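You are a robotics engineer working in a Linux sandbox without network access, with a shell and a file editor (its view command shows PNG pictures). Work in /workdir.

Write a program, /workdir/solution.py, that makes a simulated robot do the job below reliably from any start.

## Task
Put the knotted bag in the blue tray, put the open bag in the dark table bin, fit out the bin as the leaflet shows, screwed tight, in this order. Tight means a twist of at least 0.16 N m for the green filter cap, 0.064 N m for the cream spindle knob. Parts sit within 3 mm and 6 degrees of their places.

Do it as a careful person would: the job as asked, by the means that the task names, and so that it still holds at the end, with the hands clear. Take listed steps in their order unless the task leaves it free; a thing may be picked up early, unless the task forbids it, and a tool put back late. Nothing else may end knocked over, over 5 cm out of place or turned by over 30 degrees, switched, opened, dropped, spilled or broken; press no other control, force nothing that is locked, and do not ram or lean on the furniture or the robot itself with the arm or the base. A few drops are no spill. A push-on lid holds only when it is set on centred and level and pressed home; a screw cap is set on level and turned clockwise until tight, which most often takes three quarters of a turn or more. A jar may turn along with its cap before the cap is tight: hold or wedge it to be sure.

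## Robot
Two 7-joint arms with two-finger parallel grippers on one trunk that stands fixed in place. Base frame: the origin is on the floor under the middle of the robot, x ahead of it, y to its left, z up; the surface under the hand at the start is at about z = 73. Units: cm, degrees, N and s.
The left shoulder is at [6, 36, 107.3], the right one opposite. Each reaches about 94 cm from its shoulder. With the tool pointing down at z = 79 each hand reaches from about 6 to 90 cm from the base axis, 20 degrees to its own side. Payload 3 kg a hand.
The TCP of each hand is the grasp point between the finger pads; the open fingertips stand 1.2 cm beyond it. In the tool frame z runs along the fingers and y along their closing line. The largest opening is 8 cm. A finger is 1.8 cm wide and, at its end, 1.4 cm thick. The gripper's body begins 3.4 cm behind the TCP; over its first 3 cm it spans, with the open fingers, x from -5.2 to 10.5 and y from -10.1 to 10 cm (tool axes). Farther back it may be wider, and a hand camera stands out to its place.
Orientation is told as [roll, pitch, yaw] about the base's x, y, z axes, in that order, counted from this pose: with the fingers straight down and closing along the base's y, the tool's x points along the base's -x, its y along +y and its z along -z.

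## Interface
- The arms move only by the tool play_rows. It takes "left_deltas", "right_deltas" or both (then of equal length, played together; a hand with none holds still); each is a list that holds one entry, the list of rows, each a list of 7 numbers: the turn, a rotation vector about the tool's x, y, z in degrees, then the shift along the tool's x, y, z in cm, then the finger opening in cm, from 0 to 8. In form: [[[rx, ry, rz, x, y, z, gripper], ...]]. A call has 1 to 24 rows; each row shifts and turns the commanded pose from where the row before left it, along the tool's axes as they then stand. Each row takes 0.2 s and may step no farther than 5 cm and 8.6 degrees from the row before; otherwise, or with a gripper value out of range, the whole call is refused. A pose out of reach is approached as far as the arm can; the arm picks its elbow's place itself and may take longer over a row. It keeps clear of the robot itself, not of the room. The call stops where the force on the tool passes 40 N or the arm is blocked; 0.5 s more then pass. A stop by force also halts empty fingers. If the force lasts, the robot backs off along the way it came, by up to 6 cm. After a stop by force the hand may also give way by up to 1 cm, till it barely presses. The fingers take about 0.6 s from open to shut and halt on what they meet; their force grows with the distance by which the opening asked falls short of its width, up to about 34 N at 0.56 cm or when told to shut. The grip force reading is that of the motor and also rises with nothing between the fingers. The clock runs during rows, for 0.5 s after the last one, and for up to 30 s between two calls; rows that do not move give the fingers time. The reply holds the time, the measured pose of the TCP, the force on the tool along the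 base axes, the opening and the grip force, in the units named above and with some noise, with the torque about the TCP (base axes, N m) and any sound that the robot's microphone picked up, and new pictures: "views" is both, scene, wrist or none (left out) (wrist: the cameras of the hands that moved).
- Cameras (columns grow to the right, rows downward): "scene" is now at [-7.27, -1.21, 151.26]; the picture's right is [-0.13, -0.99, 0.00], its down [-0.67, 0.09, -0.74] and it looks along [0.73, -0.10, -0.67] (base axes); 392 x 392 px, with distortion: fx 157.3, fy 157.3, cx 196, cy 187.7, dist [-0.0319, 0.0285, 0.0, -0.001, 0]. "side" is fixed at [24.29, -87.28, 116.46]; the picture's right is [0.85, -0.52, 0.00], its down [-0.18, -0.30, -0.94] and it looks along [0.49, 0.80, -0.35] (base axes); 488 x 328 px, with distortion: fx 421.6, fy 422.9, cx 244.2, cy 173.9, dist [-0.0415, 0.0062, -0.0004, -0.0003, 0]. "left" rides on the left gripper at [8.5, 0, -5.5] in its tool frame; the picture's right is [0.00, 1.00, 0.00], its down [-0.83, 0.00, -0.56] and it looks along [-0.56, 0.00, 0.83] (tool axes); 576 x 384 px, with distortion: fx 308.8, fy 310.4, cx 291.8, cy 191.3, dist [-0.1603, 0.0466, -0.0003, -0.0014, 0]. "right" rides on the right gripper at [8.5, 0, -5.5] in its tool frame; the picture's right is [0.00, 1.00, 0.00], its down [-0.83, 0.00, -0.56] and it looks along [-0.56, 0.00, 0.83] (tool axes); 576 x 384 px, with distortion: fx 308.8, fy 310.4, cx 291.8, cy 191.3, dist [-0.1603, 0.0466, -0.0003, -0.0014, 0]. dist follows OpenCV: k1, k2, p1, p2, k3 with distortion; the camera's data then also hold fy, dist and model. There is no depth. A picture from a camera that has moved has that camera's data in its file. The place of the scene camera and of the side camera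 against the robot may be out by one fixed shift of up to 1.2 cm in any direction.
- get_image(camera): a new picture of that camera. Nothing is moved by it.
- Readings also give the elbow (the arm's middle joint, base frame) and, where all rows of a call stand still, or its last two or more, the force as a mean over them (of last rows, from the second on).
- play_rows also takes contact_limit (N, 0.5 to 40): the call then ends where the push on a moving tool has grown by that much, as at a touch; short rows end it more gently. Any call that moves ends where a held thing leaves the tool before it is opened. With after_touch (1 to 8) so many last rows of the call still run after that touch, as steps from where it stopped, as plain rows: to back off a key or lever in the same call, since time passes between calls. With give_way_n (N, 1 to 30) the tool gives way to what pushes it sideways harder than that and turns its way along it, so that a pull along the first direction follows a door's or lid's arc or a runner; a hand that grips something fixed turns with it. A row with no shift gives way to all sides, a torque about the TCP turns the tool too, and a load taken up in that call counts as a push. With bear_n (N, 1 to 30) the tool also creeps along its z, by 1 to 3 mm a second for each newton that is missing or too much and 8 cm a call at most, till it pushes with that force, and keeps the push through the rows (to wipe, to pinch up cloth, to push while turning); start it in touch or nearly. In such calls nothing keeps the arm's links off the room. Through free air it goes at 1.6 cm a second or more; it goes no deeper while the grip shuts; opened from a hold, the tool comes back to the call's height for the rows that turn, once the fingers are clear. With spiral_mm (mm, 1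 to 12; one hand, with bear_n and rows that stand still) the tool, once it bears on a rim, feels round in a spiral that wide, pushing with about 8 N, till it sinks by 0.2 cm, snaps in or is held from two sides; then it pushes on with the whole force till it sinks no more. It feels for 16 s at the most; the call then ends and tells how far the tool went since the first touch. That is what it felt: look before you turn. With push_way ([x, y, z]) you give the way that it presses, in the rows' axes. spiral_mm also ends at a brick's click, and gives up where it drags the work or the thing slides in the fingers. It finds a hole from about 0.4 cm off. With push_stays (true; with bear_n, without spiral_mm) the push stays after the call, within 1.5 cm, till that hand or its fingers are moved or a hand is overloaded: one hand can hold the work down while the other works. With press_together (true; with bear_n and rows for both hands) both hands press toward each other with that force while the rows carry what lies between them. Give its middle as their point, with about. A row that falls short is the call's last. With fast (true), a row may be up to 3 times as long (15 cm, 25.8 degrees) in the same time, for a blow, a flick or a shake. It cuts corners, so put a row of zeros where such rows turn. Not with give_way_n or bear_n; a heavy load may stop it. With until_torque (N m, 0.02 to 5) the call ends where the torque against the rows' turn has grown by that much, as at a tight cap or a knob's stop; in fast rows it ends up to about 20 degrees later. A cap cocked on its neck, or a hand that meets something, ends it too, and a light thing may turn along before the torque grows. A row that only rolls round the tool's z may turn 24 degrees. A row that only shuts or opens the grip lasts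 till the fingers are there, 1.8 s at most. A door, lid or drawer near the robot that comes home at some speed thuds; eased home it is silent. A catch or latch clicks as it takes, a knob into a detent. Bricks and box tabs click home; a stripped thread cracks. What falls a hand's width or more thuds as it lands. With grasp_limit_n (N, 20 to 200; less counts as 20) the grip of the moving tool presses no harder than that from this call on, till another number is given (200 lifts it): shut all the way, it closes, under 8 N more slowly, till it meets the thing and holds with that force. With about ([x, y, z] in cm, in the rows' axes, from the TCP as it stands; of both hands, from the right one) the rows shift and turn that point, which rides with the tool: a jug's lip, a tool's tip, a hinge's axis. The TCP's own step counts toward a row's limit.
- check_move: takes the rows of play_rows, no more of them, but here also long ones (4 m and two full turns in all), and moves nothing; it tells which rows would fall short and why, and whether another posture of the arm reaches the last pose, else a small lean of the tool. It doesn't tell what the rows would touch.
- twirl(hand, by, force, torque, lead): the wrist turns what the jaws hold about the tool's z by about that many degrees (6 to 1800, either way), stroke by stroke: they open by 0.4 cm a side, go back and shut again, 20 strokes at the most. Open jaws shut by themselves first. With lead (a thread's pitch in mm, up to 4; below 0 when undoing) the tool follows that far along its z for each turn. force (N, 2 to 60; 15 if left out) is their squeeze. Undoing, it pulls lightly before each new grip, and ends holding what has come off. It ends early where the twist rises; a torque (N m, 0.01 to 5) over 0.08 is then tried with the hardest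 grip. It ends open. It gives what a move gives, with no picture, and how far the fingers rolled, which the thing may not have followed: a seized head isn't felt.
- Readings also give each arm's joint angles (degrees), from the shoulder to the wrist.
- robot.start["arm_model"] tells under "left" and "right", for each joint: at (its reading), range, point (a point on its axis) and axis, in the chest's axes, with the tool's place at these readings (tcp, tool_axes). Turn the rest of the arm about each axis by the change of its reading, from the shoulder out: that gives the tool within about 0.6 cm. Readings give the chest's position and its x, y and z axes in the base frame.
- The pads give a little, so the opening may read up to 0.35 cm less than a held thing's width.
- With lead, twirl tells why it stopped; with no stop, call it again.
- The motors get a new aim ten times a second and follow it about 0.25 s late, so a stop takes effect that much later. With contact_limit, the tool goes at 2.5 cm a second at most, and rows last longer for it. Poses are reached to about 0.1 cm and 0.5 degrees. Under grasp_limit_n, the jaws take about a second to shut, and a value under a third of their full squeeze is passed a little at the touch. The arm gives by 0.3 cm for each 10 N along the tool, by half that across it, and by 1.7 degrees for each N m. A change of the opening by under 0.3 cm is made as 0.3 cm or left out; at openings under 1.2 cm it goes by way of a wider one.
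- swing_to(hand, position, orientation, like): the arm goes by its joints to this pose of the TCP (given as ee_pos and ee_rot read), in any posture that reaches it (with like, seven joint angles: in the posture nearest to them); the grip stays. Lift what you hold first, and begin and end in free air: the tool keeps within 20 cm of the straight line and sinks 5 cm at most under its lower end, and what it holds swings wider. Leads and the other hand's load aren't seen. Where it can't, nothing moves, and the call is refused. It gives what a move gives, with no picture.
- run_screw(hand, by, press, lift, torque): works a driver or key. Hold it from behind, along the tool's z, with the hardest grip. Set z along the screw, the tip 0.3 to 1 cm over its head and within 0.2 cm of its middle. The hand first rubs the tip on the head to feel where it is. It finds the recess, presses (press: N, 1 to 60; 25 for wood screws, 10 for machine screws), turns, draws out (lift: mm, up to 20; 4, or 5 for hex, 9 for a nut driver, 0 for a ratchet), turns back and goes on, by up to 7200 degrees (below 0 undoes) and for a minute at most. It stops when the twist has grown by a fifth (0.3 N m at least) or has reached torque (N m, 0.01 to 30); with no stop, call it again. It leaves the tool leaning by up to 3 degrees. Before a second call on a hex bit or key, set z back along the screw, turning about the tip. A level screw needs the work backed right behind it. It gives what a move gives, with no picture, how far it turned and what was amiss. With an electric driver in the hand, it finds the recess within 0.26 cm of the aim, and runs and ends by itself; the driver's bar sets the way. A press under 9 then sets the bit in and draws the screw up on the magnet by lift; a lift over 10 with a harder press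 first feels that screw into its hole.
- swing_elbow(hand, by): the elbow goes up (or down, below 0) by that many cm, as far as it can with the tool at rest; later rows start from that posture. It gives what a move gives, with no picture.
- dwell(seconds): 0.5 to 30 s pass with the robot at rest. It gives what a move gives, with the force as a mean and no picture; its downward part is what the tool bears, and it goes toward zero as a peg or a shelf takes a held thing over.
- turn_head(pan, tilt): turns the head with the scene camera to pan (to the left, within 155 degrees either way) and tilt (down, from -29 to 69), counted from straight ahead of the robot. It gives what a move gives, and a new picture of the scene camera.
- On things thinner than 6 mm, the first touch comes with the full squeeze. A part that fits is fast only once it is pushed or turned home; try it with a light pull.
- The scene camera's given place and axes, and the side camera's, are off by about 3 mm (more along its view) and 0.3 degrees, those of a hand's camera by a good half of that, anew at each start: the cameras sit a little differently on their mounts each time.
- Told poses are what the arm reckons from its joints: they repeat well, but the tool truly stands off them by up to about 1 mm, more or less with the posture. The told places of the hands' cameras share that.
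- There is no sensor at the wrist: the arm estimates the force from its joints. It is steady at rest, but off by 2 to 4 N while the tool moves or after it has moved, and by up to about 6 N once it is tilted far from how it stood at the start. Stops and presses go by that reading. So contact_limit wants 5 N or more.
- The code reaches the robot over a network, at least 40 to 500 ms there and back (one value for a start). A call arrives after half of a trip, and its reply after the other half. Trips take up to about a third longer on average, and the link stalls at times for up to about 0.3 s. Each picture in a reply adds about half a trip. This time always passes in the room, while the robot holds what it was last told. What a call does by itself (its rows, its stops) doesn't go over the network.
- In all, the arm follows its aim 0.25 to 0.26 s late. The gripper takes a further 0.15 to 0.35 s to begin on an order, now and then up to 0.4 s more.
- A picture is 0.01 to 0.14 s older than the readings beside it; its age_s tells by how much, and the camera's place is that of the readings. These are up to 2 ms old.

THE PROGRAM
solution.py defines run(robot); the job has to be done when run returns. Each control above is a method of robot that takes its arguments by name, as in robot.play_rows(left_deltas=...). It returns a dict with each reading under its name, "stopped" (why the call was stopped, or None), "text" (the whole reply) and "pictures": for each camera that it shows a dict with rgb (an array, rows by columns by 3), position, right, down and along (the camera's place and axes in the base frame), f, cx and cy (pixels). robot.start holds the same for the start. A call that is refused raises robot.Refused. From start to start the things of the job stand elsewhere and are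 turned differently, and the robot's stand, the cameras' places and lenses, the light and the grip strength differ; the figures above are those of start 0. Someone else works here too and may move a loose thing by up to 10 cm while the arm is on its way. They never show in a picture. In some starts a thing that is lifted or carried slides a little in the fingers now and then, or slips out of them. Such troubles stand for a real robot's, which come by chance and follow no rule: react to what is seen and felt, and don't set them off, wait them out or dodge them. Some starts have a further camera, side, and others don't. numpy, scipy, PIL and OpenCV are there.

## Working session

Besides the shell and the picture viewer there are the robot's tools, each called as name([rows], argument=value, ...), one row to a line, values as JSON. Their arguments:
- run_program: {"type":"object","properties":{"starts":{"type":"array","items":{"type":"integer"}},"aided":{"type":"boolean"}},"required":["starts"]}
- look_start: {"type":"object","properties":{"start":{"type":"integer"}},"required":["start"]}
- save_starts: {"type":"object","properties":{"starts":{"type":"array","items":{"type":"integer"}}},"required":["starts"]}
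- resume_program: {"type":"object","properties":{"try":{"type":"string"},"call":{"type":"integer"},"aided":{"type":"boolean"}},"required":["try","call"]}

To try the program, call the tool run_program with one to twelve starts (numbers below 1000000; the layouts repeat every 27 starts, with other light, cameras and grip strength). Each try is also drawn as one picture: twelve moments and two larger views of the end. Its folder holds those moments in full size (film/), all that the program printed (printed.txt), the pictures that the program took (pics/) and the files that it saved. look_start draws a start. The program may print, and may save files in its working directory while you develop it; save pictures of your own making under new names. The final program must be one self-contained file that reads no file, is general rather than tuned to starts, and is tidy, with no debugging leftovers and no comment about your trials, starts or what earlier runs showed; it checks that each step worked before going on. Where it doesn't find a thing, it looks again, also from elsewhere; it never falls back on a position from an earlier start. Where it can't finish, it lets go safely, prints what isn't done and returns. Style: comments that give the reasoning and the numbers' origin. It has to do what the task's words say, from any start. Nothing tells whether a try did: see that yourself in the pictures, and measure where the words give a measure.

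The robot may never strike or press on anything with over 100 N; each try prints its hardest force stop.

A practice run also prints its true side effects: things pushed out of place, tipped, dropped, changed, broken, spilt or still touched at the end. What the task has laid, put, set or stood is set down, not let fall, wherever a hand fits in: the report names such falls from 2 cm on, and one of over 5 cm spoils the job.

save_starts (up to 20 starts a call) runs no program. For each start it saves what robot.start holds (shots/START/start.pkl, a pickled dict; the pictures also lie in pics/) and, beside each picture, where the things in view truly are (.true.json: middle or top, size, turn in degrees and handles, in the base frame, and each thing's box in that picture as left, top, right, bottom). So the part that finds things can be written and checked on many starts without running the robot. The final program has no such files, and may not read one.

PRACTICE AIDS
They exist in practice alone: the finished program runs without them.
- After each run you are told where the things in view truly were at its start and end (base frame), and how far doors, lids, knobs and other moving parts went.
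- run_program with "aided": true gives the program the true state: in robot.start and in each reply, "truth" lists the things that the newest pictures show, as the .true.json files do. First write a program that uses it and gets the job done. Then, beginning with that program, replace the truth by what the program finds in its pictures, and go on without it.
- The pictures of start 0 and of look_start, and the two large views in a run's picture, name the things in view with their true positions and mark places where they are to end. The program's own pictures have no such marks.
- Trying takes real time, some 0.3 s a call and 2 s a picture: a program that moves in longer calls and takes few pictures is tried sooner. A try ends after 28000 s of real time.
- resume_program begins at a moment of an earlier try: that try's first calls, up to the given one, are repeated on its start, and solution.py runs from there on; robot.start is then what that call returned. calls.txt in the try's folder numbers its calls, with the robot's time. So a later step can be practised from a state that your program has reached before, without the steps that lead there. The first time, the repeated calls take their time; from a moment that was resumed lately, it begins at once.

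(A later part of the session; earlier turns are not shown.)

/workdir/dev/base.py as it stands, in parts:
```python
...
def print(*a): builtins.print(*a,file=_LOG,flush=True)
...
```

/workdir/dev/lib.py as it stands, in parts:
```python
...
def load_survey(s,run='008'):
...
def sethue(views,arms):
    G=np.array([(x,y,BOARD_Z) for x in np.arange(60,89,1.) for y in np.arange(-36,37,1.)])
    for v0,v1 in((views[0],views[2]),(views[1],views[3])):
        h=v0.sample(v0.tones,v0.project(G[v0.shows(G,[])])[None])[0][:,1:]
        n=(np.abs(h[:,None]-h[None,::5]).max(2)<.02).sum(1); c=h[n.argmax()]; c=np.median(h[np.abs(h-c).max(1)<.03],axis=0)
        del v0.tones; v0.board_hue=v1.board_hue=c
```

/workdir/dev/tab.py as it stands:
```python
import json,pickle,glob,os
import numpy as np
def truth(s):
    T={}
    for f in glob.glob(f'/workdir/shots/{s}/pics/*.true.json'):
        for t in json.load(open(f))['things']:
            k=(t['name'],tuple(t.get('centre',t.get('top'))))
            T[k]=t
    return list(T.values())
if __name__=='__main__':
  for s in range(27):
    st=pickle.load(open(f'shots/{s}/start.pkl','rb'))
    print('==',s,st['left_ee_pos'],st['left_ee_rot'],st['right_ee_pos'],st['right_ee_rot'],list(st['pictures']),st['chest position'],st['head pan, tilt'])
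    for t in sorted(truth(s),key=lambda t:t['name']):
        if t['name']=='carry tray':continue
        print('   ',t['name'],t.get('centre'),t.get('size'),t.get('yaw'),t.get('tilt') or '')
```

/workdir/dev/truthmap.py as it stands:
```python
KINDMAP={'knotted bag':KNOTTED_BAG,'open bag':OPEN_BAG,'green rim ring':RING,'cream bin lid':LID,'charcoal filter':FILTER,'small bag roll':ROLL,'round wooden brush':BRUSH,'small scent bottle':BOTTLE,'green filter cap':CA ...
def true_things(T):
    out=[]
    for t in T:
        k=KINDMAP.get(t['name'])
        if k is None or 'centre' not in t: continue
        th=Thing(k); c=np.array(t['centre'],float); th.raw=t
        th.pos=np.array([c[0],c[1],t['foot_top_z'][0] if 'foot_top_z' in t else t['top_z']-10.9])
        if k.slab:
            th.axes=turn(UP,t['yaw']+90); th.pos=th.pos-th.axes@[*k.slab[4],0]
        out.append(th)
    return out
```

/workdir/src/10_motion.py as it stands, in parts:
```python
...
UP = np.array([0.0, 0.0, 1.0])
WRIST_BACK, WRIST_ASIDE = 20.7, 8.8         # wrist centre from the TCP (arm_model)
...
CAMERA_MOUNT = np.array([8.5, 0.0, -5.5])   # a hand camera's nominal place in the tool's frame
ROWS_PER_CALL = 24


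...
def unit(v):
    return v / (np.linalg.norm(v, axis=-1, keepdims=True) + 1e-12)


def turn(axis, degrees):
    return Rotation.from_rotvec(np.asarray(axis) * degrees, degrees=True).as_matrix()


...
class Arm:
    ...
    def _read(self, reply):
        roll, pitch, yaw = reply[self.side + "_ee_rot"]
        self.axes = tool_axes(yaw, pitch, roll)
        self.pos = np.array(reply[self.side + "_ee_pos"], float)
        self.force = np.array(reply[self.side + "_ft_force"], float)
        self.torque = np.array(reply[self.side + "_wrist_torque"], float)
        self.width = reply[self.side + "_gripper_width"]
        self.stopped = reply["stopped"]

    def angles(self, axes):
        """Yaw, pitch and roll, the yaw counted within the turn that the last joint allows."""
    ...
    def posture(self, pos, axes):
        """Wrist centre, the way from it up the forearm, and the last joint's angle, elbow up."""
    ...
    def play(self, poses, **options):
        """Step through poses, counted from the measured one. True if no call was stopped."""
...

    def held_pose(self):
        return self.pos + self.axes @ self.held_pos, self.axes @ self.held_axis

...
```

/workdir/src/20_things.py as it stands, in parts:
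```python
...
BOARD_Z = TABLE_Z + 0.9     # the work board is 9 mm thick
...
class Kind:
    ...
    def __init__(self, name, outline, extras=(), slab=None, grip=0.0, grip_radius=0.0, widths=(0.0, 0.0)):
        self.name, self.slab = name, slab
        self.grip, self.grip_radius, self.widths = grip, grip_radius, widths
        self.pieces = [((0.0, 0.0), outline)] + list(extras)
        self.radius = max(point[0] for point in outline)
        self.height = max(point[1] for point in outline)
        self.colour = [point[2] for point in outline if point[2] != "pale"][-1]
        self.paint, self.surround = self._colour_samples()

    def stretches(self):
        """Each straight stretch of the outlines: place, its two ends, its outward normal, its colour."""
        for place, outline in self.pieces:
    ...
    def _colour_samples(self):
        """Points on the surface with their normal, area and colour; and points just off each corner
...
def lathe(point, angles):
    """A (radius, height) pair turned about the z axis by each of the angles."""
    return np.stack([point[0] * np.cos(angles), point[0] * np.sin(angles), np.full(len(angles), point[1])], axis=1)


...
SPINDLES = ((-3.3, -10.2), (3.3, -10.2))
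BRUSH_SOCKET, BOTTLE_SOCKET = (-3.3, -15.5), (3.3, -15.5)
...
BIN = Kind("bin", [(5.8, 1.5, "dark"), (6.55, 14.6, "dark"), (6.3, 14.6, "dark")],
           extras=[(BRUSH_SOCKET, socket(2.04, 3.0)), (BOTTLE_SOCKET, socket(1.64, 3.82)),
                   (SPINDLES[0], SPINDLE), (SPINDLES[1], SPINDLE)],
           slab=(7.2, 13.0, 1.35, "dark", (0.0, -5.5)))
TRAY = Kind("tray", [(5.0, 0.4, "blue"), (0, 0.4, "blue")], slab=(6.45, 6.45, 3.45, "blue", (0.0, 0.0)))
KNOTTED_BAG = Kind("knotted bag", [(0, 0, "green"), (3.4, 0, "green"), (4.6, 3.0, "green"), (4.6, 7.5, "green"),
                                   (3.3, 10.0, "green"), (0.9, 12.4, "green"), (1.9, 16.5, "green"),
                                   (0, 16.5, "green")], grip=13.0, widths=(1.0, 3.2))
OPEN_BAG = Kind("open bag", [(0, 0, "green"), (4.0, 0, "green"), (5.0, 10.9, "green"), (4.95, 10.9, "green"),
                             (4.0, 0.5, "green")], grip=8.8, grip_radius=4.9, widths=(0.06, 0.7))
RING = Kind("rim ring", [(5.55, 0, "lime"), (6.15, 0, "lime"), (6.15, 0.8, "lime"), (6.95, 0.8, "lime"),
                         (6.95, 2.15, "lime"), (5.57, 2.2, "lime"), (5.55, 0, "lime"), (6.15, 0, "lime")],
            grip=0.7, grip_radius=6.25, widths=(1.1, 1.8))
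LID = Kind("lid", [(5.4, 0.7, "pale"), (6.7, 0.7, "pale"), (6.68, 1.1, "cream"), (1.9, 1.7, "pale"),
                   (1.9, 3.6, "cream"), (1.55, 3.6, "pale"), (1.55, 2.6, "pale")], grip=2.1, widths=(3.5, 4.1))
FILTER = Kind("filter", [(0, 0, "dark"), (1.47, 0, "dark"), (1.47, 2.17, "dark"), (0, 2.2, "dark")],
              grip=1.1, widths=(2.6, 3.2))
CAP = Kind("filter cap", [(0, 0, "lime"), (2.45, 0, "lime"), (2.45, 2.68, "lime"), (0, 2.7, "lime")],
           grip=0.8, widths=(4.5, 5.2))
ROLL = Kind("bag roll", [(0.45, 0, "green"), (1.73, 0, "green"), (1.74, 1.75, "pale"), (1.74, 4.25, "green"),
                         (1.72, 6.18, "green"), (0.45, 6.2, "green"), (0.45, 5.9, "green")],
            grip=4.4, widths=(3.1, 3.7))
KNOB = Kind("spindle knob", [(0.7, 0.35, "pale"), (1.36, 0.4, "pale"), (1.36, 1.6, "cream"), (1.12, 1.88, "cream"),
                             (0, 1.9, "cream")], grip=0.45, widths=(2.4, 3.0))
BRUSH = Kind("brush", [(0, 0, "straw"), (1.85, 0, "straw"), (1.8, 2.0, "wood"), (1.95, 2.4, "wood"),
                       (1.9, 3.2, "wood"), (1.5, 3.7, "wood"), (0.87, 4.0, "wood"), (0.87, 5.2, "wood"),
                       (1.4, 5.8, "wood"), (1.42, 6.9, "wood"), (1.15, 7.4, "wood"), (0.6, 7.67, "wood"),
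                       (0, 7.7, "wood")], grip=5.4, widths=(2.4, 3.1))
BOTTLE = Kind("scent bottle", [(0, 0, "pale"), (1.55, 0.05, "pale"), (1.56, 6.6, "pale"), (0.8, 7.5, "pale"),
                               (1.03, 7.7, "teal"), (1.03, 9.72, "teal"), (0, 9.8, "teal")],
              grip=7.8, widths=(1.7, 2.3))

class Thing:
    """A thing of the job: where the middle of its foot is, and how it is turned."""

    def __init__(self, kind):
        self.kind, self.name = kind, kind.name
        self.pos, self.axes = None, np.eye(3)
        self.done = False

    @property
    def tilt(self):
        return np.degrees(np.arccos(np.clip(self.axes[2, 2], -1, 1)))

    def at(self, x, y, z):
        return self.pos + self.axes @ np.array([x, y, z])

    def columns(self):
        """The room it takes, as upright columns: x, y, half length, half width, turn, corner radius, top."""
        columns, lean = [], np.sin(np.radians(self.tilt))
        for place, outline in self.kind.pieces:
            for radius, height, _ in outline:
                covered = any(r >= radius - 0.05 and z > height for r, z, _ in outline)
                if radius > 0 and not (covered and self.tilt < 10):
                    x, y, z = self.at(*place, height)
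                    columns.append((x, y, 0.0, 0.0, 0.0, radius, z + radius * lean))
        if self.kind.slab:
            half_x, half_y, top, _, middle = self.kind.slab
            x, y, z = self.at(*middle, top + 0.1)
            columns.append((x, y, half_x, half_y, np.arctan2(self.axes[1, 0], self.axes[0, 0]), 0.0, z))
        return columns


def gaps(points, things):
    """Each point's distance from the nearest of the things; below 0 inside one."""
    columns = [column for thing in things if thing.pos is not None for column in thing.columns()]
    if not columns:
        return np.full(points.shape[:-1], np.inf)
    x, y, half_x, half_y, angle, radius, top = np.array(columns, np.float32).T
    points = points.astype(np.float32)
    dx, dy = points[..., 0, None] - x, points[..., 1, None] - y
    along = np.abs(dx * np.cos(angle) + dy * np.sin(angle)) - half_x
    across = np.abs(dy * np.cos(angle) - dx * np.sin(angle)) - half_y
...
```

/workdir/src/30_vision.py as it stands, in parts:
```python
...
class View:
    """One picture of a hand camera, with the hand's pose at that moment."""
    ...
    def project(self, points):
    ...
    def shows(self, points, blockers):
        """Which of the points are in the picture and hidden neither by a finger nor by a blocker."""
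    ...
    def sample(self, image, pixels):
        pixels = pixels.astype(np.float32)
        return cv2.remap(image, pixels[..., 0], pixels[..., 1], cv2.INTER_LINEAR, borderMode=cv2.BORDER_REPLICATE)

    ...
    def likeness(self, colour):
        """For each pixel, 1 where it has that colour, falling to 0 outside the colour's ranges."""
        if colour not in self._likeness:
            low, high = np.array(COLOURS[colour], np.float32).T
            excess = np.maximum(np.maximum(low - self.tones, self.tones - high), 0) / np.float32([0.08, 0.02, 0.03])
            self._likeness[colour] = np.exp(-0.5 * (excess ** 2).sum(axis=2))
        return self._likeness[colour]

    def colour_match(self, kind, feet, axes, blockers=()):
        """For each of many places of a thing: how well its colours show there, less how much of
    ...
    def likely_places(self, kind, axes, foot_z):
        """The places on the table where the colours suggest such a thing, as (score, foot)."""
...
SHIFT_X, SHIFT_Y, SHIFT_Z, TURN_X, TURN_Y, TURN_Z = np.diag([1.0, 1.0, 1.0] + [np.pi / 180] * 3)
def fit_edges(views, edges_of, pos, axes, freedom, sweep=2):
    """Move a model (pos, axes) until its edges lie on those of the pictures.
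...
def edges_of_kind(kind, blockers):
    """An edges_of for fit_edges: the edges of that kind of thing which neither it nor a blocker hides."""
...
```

```bash
cd /workdir && python - <<'EOF'
p='src/20_things.py'; s=open(p).read()
a=s.index("class Thing:")
s=s[:a]+'''class Thing:
    """A thing of the job: where the middle of its foot is, how it is turned, and where it belongs.

    seat is the place for its foot in the frame of its host.
    """

    def __init__(self, kind, host=None, seat=None):
        self.kind, self.name = kind, kind.name
        self.host, self.seat = host, seat
        self.pos, self.axes = None, np.eye(3)
        self.rests_on = None        # the thing that it stands in or on, if any

    @property
    def tilt(self):
        return np.degrees(np.arccos(np.clip(self.axes[2, 2], -1, 1)))

    @property
    def home(self):
        return self.host.at(*self.seat)

    @property
    def base(self):
        """The lowest thing of the stack that it is part of."""
        return self.rests_on.base if self.rests_on else self

    def at(self, x, y, z):
        return self.pos + self.axes @ np.array([x, y, z])

    def columns(self):
        """The room it takes, as upright columns: x, y, half length, half width, turn, corner radius, top."""
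        columns, lean = [], np.sin(np.radians(self.tilt))
        for place, outline in self.kind.pieces:
            levels = [(r, z) for r, z, _ in outline if r > 0]
            if lean < 0.2:
                levels = [(r, z) for r, z in levels if not any(s >= r - 0.05 and (h - z) * self.axes[2, 2] > 0
                                                               for s, h in levels)]
            else:
                levels += [np.mean(pair, axis=0) for pair in zip(levels, levels[1:])]
            for radius, height in levels:
                x, y, z = self.at(*place, height)
                columns.append((x, y, 0.0, 0.0, 0.0, radius, z + radius * lean))
        if self.kind.slab:
            half_x, half_y, top, _, middle = self.kind.slab
            x, y, z = self.at(*middle, top + 0.1)
            columns.append((x, y, half_x, half_y, np.arctan2(self.axes[1, 0], self.axes[0, 0]), 0.0, z))
        return columns


def aside_and_above(points, things):
    """For each point and each column of the things: how far the point is beside it, and above it."""
    board = (0.0, 0.0, 0.0, 0.0, 0.0, 999.0, BOARD_Z)
    columns = [board] + [column for thing in things for column in thing.columns()]
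    x, y, half_x, half_y, angle, radius, top = np.array(columns, np.float32).T
    points = points.astype(np.float32)
    dx, dy = points[..., 0, None] - x, points[..., 1, None] - y
    along = np.abs(dx * np.cos(angle) + dy * np.sin(angle)) - half_x
    across = np.abs(dy * np.cos(angle) - dx * np.sin(angle)) - half_y
    aside = np.hypot(np.maximum(along, 0), np.maximum(across, 0)) + np.minimum(np.maximum(along, across), 0) - radius
    return aside, points[..., 2, None] - top


def gaps(points, things, board=False):
    """Each point's distance from the nearest of the things (or the board); below 0 inside one."""
    aside, above = aside_and_above(points, things)
    distance = np.hypot(np.maximum(aside, 0), np.maximum(above, 0)) + np.minimum(np.maximum(aside, above), 0)
    return distance[..., 0 if board else 1:].min(axis=-1, initial=np.inf)
'''
s=s.replace('''        self.paint, self.surround = self._colour_samples()
''','''        self.paint, self.surround = self._colour_samples()
        self.hull = np.vstack([lathe(point, np.linspace(0, 2 * np.pi, 8 + 3 * int(point[0]), endpoint=False))
                               for point in outline])
''')
s=s.replace("grip=8.8, grip_radius=4.9","grip=9.15, grip_radius=4.9")
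open(p,'w').write(s)

p='src/10_motion.py'; s=open(p).read()
s=s.replace('''        self.stopped = reply["stopped"]
''','''        self.stopped = reply["stopped"]
        self.picture = reply["pictures"].get(self.side)
''')
s=s.replace('''    def held_pose(self):''','''    def look(self):
        self.play([(self.pos, self.axes)], views="wrist")
        return View(self.picture, self)

    def links(self, pos, axes):
        """Middles of balls of LINK_RADIUS that cover wrist and forearm, which bulges to the outer side."""
        wrist, forearm, _ = self.posture(pos, axes)
        bulge = 7.5 * self.outward * unit(np.cross(axes[:, 2], forearm))
        return np.array([pos - WRIST_BACK * axes[:, 2], wrist, wrist + bulge, wrist + bulge + 8 * forearm,
                         wrist + 0.5 * bulge + 16 * forearm, wrist + 24 * forearm])

    def held_pose(self):''')
s=s.replace('''ROWS_PER_CALL = 24\n''','''LINK_RADIUS = 5.5
ROWS_PER_CALL = 24\n''')
open(p,'w').write(s)

p='src/30_vision.py'; s=open(p).read()
s+='''

def calibrate_camera(arm):
    """Learn how the camera sits on the hand, from the fingertips, and how it renders the board."""
    view = arm.look()
    freedom = [np.r_[view.axes[:, k] * most, 0, 0, 0] for k, most in enumerate((0.5, 0.5, 0.8))]
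    seems, _, found = fit_edges([view], edges_of_fingertips, arm.pos, arm.axes, freedom, sweep=3)
    arm.mount = arm.mount + (arm.pos - seems) @ arm.axes
    # The board's is the commonest colour in the middle of the table.
    middle = np.array([(x, y, BOARD_Z) for x in np.arange(60, 89, 1.5) for y in np.arange(-36, 37, 1.5)])
    hues = view.sample(view.tones, view.project(middle[view.shows(middle, ())])[None])[0, :, 1:]
    alike = np.abs(hues[:, None] - hues).max(axis=2) < 0.025
    arm.board_hue = arm.board_hue + np.median(hues[alike[alike.sum(axis=1).argmax()]], axis=0)
    return found
'''
open(p,'w').write(s)
EOF
cat > src/40_scene.py <<'EOF'


# ------------------------------------------------------------ what is where

class Scene:
    """All things of the job, and the ways to find them in pictures."""

    def __init__(self):
        self.bin, self.tray = Thing(BIN), Thing(TRAY)
        self.knotted_bag = Thing(KNOTTED_BAG, self.tray, (0, 0, 0.4))
        self.open_bag = Thing(OPEN_BAG, self.bin, (0, 0, 1.6))
        self.ring = Thing(RING, self.bin, (0, 0, 13.8))
        self.lid = Thing(LID, self.ring, (0, 0, 1.5))
        # In the order of the task and the leaflet.
        self.parts = [self.knotted_bag, self.open_bag, self.ring, self.lid,
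                      Thing(FILTER, self.lid, (0, 0, 2.6)), Thing(CAP, self.lid, (0, 0, 3.0)),
                      *(Thing(ROLL, self.bin, (*spindle, 1.7)) for spindle in SPINDLES[::-1]),
                      *(Thing(KNOB, self.bin, (*spindle, 8.4)) for spindle in SPINDLES[::-1]),
                      Thing(BRUSH, self.bin, (*BRUSH_SOCKET, 1.6)), Thing(BOTTLE, self.bin, (*BOTTLE_SOCKET, 1.6))]
        self.things = [self.bin, self.tray, *self.parts]

    def besides(self, *left_out):
        """The things whose place is known, but for these."""
        return [thing for thing in self.things if thing.pos is not None and thing not in left_out]

    def blockers(self, thing):
        """What may hide the thing: all but itself and what it rests on."""
        under = [thing]
        while under[-1].rests_on:
            under.append(under[-1].rests_on)
        return self.besides(*under)

    def move(self, thing, pos, axes):
        """Give a thing a new pose, and take along what rests on it."""
        for rider in self.besides(thing):
            if rider.rests_on is thing:
                self.move(rider, pos + axes @ ((rider.pos - thing.pos) @ thing.axes), axes @ thing.axes.T @ rider.axes)
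        thing.pos, thing.axes = pos, axes

    def colour_score(self, thing, views, pos, axes):
        """How well the thing's colours show at that pose, and how much of it is in view."""
        scores, shares = np.hstack([view.colour_match(thing.kind, pos[None], axes, self.blockers(thing))
                                    for view in views])
        return scores @ shares / (shares.sum() + 1e-6), shares.max()

    def fit(self, thing, views, pos, axes, within, height=0.0, tilt=0.0):
        """The best pose near this one, as (merit, pos, axes); a merit over 0 means that the thing is there."""
        freedom = [within * SHIFT_X, within * SHIFT_Y]
        if thing.kind.slab or abs(axes[2, 2]) < 0.7:
            freedom.append(6 * within * TURN_Z)
        sweep = len(freedom)
        freedom += [height * SHIFT_Z] * (height > 0) + [tilt * TURN_X, tilt * TURN_Y] * (tilt > 0)
        pos, axes, found = fit_edges(views, edges_of_kind(thing.kind, self.blockers(thing)), pos, axes, freedom, sweep)
        colour, _ = self.colour_score(thing, views, pos, axes)
        # Bags are creased, so few of their edges lie where the model has them.
        found += 0.25 * (thing.kind in (KNOTTED_BAG, OPEN_BAG))
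        return min(colour + found - 1.0, 3 * (colour - 0.45), 3 * (found - 0.3)), pos, axes

    def follow(self, thing, views, within=1.0, **freedom):
        """Pin a thing down near where it was. False if it isn't there."""
        merit, pos, axes = self.fit(thing, views, thing.pos, thing.axes, within, **freedom)
        if merit > 0:
            self.move(thing, pos, axes)
        return merit > 0

    def search(self, thing, views, fallen=False):
        """Look for a thing all over the table, standing or else fallen over. False if it isn't seen."""
        kind = thing.kind
        if fallen:
            rests = [(turn(UP, yaw) @ turn((0, 1, 0), 90), kind.radius) for yaw in range(0, 360, 15)]
            rests = rests * (kind.height > 0.6 * kind.radius) + [(turn((0, 1, 0), 180), kind.height)]
        else:
            yaws = {BIN: range(-60, 61, 15), TRAY: range(-45, 45, 15)}.get(kind, [0])
            rests = [(turn(UP, yaw), 0.0) for yaw in yaws]
        guesses = [(score, foot, axes) for axes, height in rests for view in views
                   for score, foot in view.likely_places(kind, axes, BOARD_Z + height)]
        others = [other for other in self.besides(thing) if other.base is not thing]
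        guesses = [(self.colour_score(thing, views, foot, axes)[0], foot, axes)
                   for _, foot, axes in sorted(guesses, key=lambda guess: -guess[0])[:150]
                   if gaps(foot + axes[:, 2] * [1, 1, 0] * kind.height / 2, others) > 0.5 * kind.radius]
        fits = [self.fit(thing, views, foot, axes, 0.7 + 0.15 * kind.radius)
                for score, foot, axes in sorted(guesses, key=lambda guess: -guess[0])[:4] if score > 0.3]
        merit, pos, axes = max(fits, key=lambda fit: fit[0], default=(0, None, None))
        if merit > 0:
            self.move(thing, pos, axes)
            thing.rests_on = None
        return merit > 0

    def find_in_bin(self, bag, views):
        """See whether the bag stands in the bin's drum."""
        bag.rests_on = self.bin
        pos = self.bin.at(0, 0, 1.6)
        top = pos + UP * (bag.kind.height - 1.0)
        if not any(view.sample(view.likeness("green"), view.project(top[None, None])) > 0.5
                   for view in views if view.shows(top[None], ())):
            bag.rests_on = None
            return False
        bag.pos, bag.axes = pos, np.eye(3)
        return True
EOF
cd dev; cat > t5.py <<'EOF'
from lib import *
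import time,sys
from multiprocessing import Pool
def one(s):
    views,things,arms=load_survey(s); sethue(views,arms); out=f'{s}: '
    if len(sys.argv)>2: views=views[:2]
    sc=Scene(); t0=time.time(); of=sc.fit; M=[]
    def fit(*a,**k):
        r=of(*a,**k); M.append(r[0]); return r
    sc.fit=fit
    for t in sc.things:
        M.clear()
        ok=sc.find_in_bin(t,views) if t is sc.knotted_bag else sc.search(t,views)
        e=min(np.linalg.norm((t.pos-u.pos)[:2]) for u in things if u.kind is t.kind) if ok else -1
        out+=f'{t.name[-4:]} {e:.2f}/{max(M,default=0):.2f}{"!!!" if not 0<=e<.8 else ""} '
    return out+f'{time.time()-t0:.0f}s'
print('\n'.join(Pool(2).map(one,eval(sys.argv[1]))))
EOF
time python t5.py "range(12)" 1
```

```text
multiprocessing.pool.RemoteTraceback: 
"""
Traceback (most recent call last):
  File "/workdir/dev/t5.py", line 5, in one
    views,things,arms=load_survey(s); sethue(views,arms); out=f'{s}: '
                      ~~~~~~~~~~~^^^
  File "/workdir/dev/lib.py", line 28, in load_survey
    arms={h:Arm(R,h) for h in('left','right')}; views=[]; T={}
            ~~~^^^^^
  File "/workdir/src/10_motion.py", line 58, in __init__
    self._read(start)
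    ~~~~~~~~~~^^^^^^^
  File "/workdir/src/10_motion.py", line 68, in _read
    self.picture = reply["pictures"].get(self.side)
                   ~~~~~^^^^^^^^^^^^
KeyError: 'pictures'
"""

The above exception was the direct cause of the following exception:

Traceback (most recent call last):
  File "/workdir/dev/t5.py", line 17, in <module>
    print('\n'.join(Pool(2).map(one,eval(sys.argv[1]))))
                    ~~~~~~~~~~~^^^^^^^^^^^^^^^^^^^^^^^
KeyError: 'pictures'

real	0m0.607s
user	0m0.516s
sys	0m0.111s
```

```bash
cd /workdir/dev && sed -i 's/reply\["pictures"\].get(self.side)/reply.get("pictures", {}).get(self.side)/' ../src/10_motion.py && time python t5.py "range(12)" 1 2>&1 | tail -30
```

```text
0: bin 0.10/0.20 tray 0.08/0.49  bag 0.10/0.00  bag 0.35/0.50 ring 0.02/0.61 lid 0.14/0.34 lter 0.16/1.00  cap 0.18/0.86 roll 0.09/0.72 roll 0.11/0.60 knob 0.70/0.42 knob 5.71/0.15!!! rush 0.08/0.49 ttle 0.14/0.73 8s
1: bin 0.08/0.25 tray 0.07/0.65  bag 0.08/0.00  bag -1.00/-0.15!!! ring 0.18/0.76 lid 0.06/0.53 lter 0.08/0.60  cap 0.05/0.98 roll 0.07/0.68 roll 0.11/0.64 knob 0.10/0.59 knob 0.13/0.26 rush 0.08/0.26 ttle 0.07/0.72 7s
2: bin 0.22/0.19 tray 0.33/0.65  bag 0.22/0.00  bag -1.00/-0.22!!! ring 0.43/0.74 lid 0.35/0.44 lter 0.45/0.68  cap 0.15/0.88 roll 0.14/0.46 roll 0.10/0.40 knob 0.36/0.50 knob 0.16/0.44 rush 0.27/0.39 ttle 0.17/0.73 8s
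3: bin 0.11/0.26 tray 0.06/0.65  bag 0.11/0.00  bag 0.13/0.08 ring 0.71/0.28 lid 0.17/0.55 lter 0.10/0.84  cap 0.08/1.00 roll 0.14/0.83 roll 0.08/0.74 knob 0.13/0.69 knob 0.10/0.44 rush 0.06/0.59 ttle 0.05/0.61 7s
4: bin 0.31/0.18 tray 0.12/0.72  bag 0.31/0.00  bag -1.00/-0.37!!! ring 0.27/0.42 lid 0.27/0.32 lter 0.26/0.51  cap 0.18/0.85 roll 0.24/0.78 roll 0.18/0.64 knob 32.66/0.46!!! knob 0.18/0.30 rush 0.19/0.45 ttle 0.11/0.60 7s
5: bin 0.24/0.27 tray 0.16/0.50  bag 0.24/0.00  bag 0.16/0.50 ring 0.23/0.83 lid 0.23/0.48 lter 0.25/0.80  cap 0.19/0.70 roll 0.16/0.49 roll 0.16/0.46 knob 0.17/0.40 knob 0.21/0.31 rush 0.25/0.48 ttle 0.15/0.41 7s
6: bin 0.22/0.20 tray 0.20/0.77  bag 0.22/0.00  bag 0.18/0.25 ring 0.19/0.71 lid 0.25/0.43 lter 0.22/0.51  cap 0.25/0.86 roll 0.18/0.70 roll 0.21/0.63 knob 0.28/0.46 knob 0.26/0.31 rush 0.21/0.44 ttle 0.23/0.75 7s
7: bin 0.16/0.22 tray 0.09/0.49  bag 0.16/0.00  bag -1.00/-0.37!!! ring 0.14/0.74 lid 0.09/0.53 lter 0.11/0.65  cap 0.04/1.00 roll 0.08/0.65 roll 0.10/0.54 knob 35.61/0.73!!! knob 0.07/0.55 rush 0.06/0.42 ttle 0.09/0.60 8s
8: bin 0.24/0.22 tray 0.04/0.51  bag 0.24/0.00  bag 0.24/0.05 ring 0.16/0.77 lid 0.09/0.43 lter 0.21/0.59  cap 0.18/0.84 roll 0.12/0.66 roll 0.30/0.64 knob 0.29/0.71 knob 0.25/0.53 rush 0.14/0.60 ttle 0.26/0.67 7s
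9: bin 0.16/0.30 tray 0.17/0.58  bag 0.16/0.00  bag 0.09/0.52 ring 0.09/0.41 lid -1.00/-0.29!!! lter 0.25/0.83  cap 0.08/0.88 roll 0.14/0.71 roll 0.15/0.67 knob 0.12/0.42 knob 0.12/0.35 rush 0.14/0.48 ttle 0.15/0.61 8s
10: bin 0.25/0.29 tray 0.20/0.85  bag 0.25/0.00  bag 0.29/0.37 ring 0.36/0.69 lid 0.29/0.53 lter 0.18/0.85  cap 0.19/0.87 roll 0.23/0.61 roll 0.27/0.42 knob 0.20/0.54 knob 36.00/0.45!!! rush 0.16/0.50 ttle 0.25/0.79 6s
11: bin 0.22/0.19 tray 0.14/0.57  bag 0.22/0.00  bag 0.06/0.49 ring 0.30/0.65 lid 0.26/0.46 lter 0.25/0.80  cap 0.20/0.86 roll 0.24/0.71 roll 0.20/0.64 knob 0.17/0.54 knob 0.24/0.47 rush 0.28/0.40 ttle 0.20/0.70 8s
real	0m45.879s
user	1m27.926s
sys	0m1.460s
```

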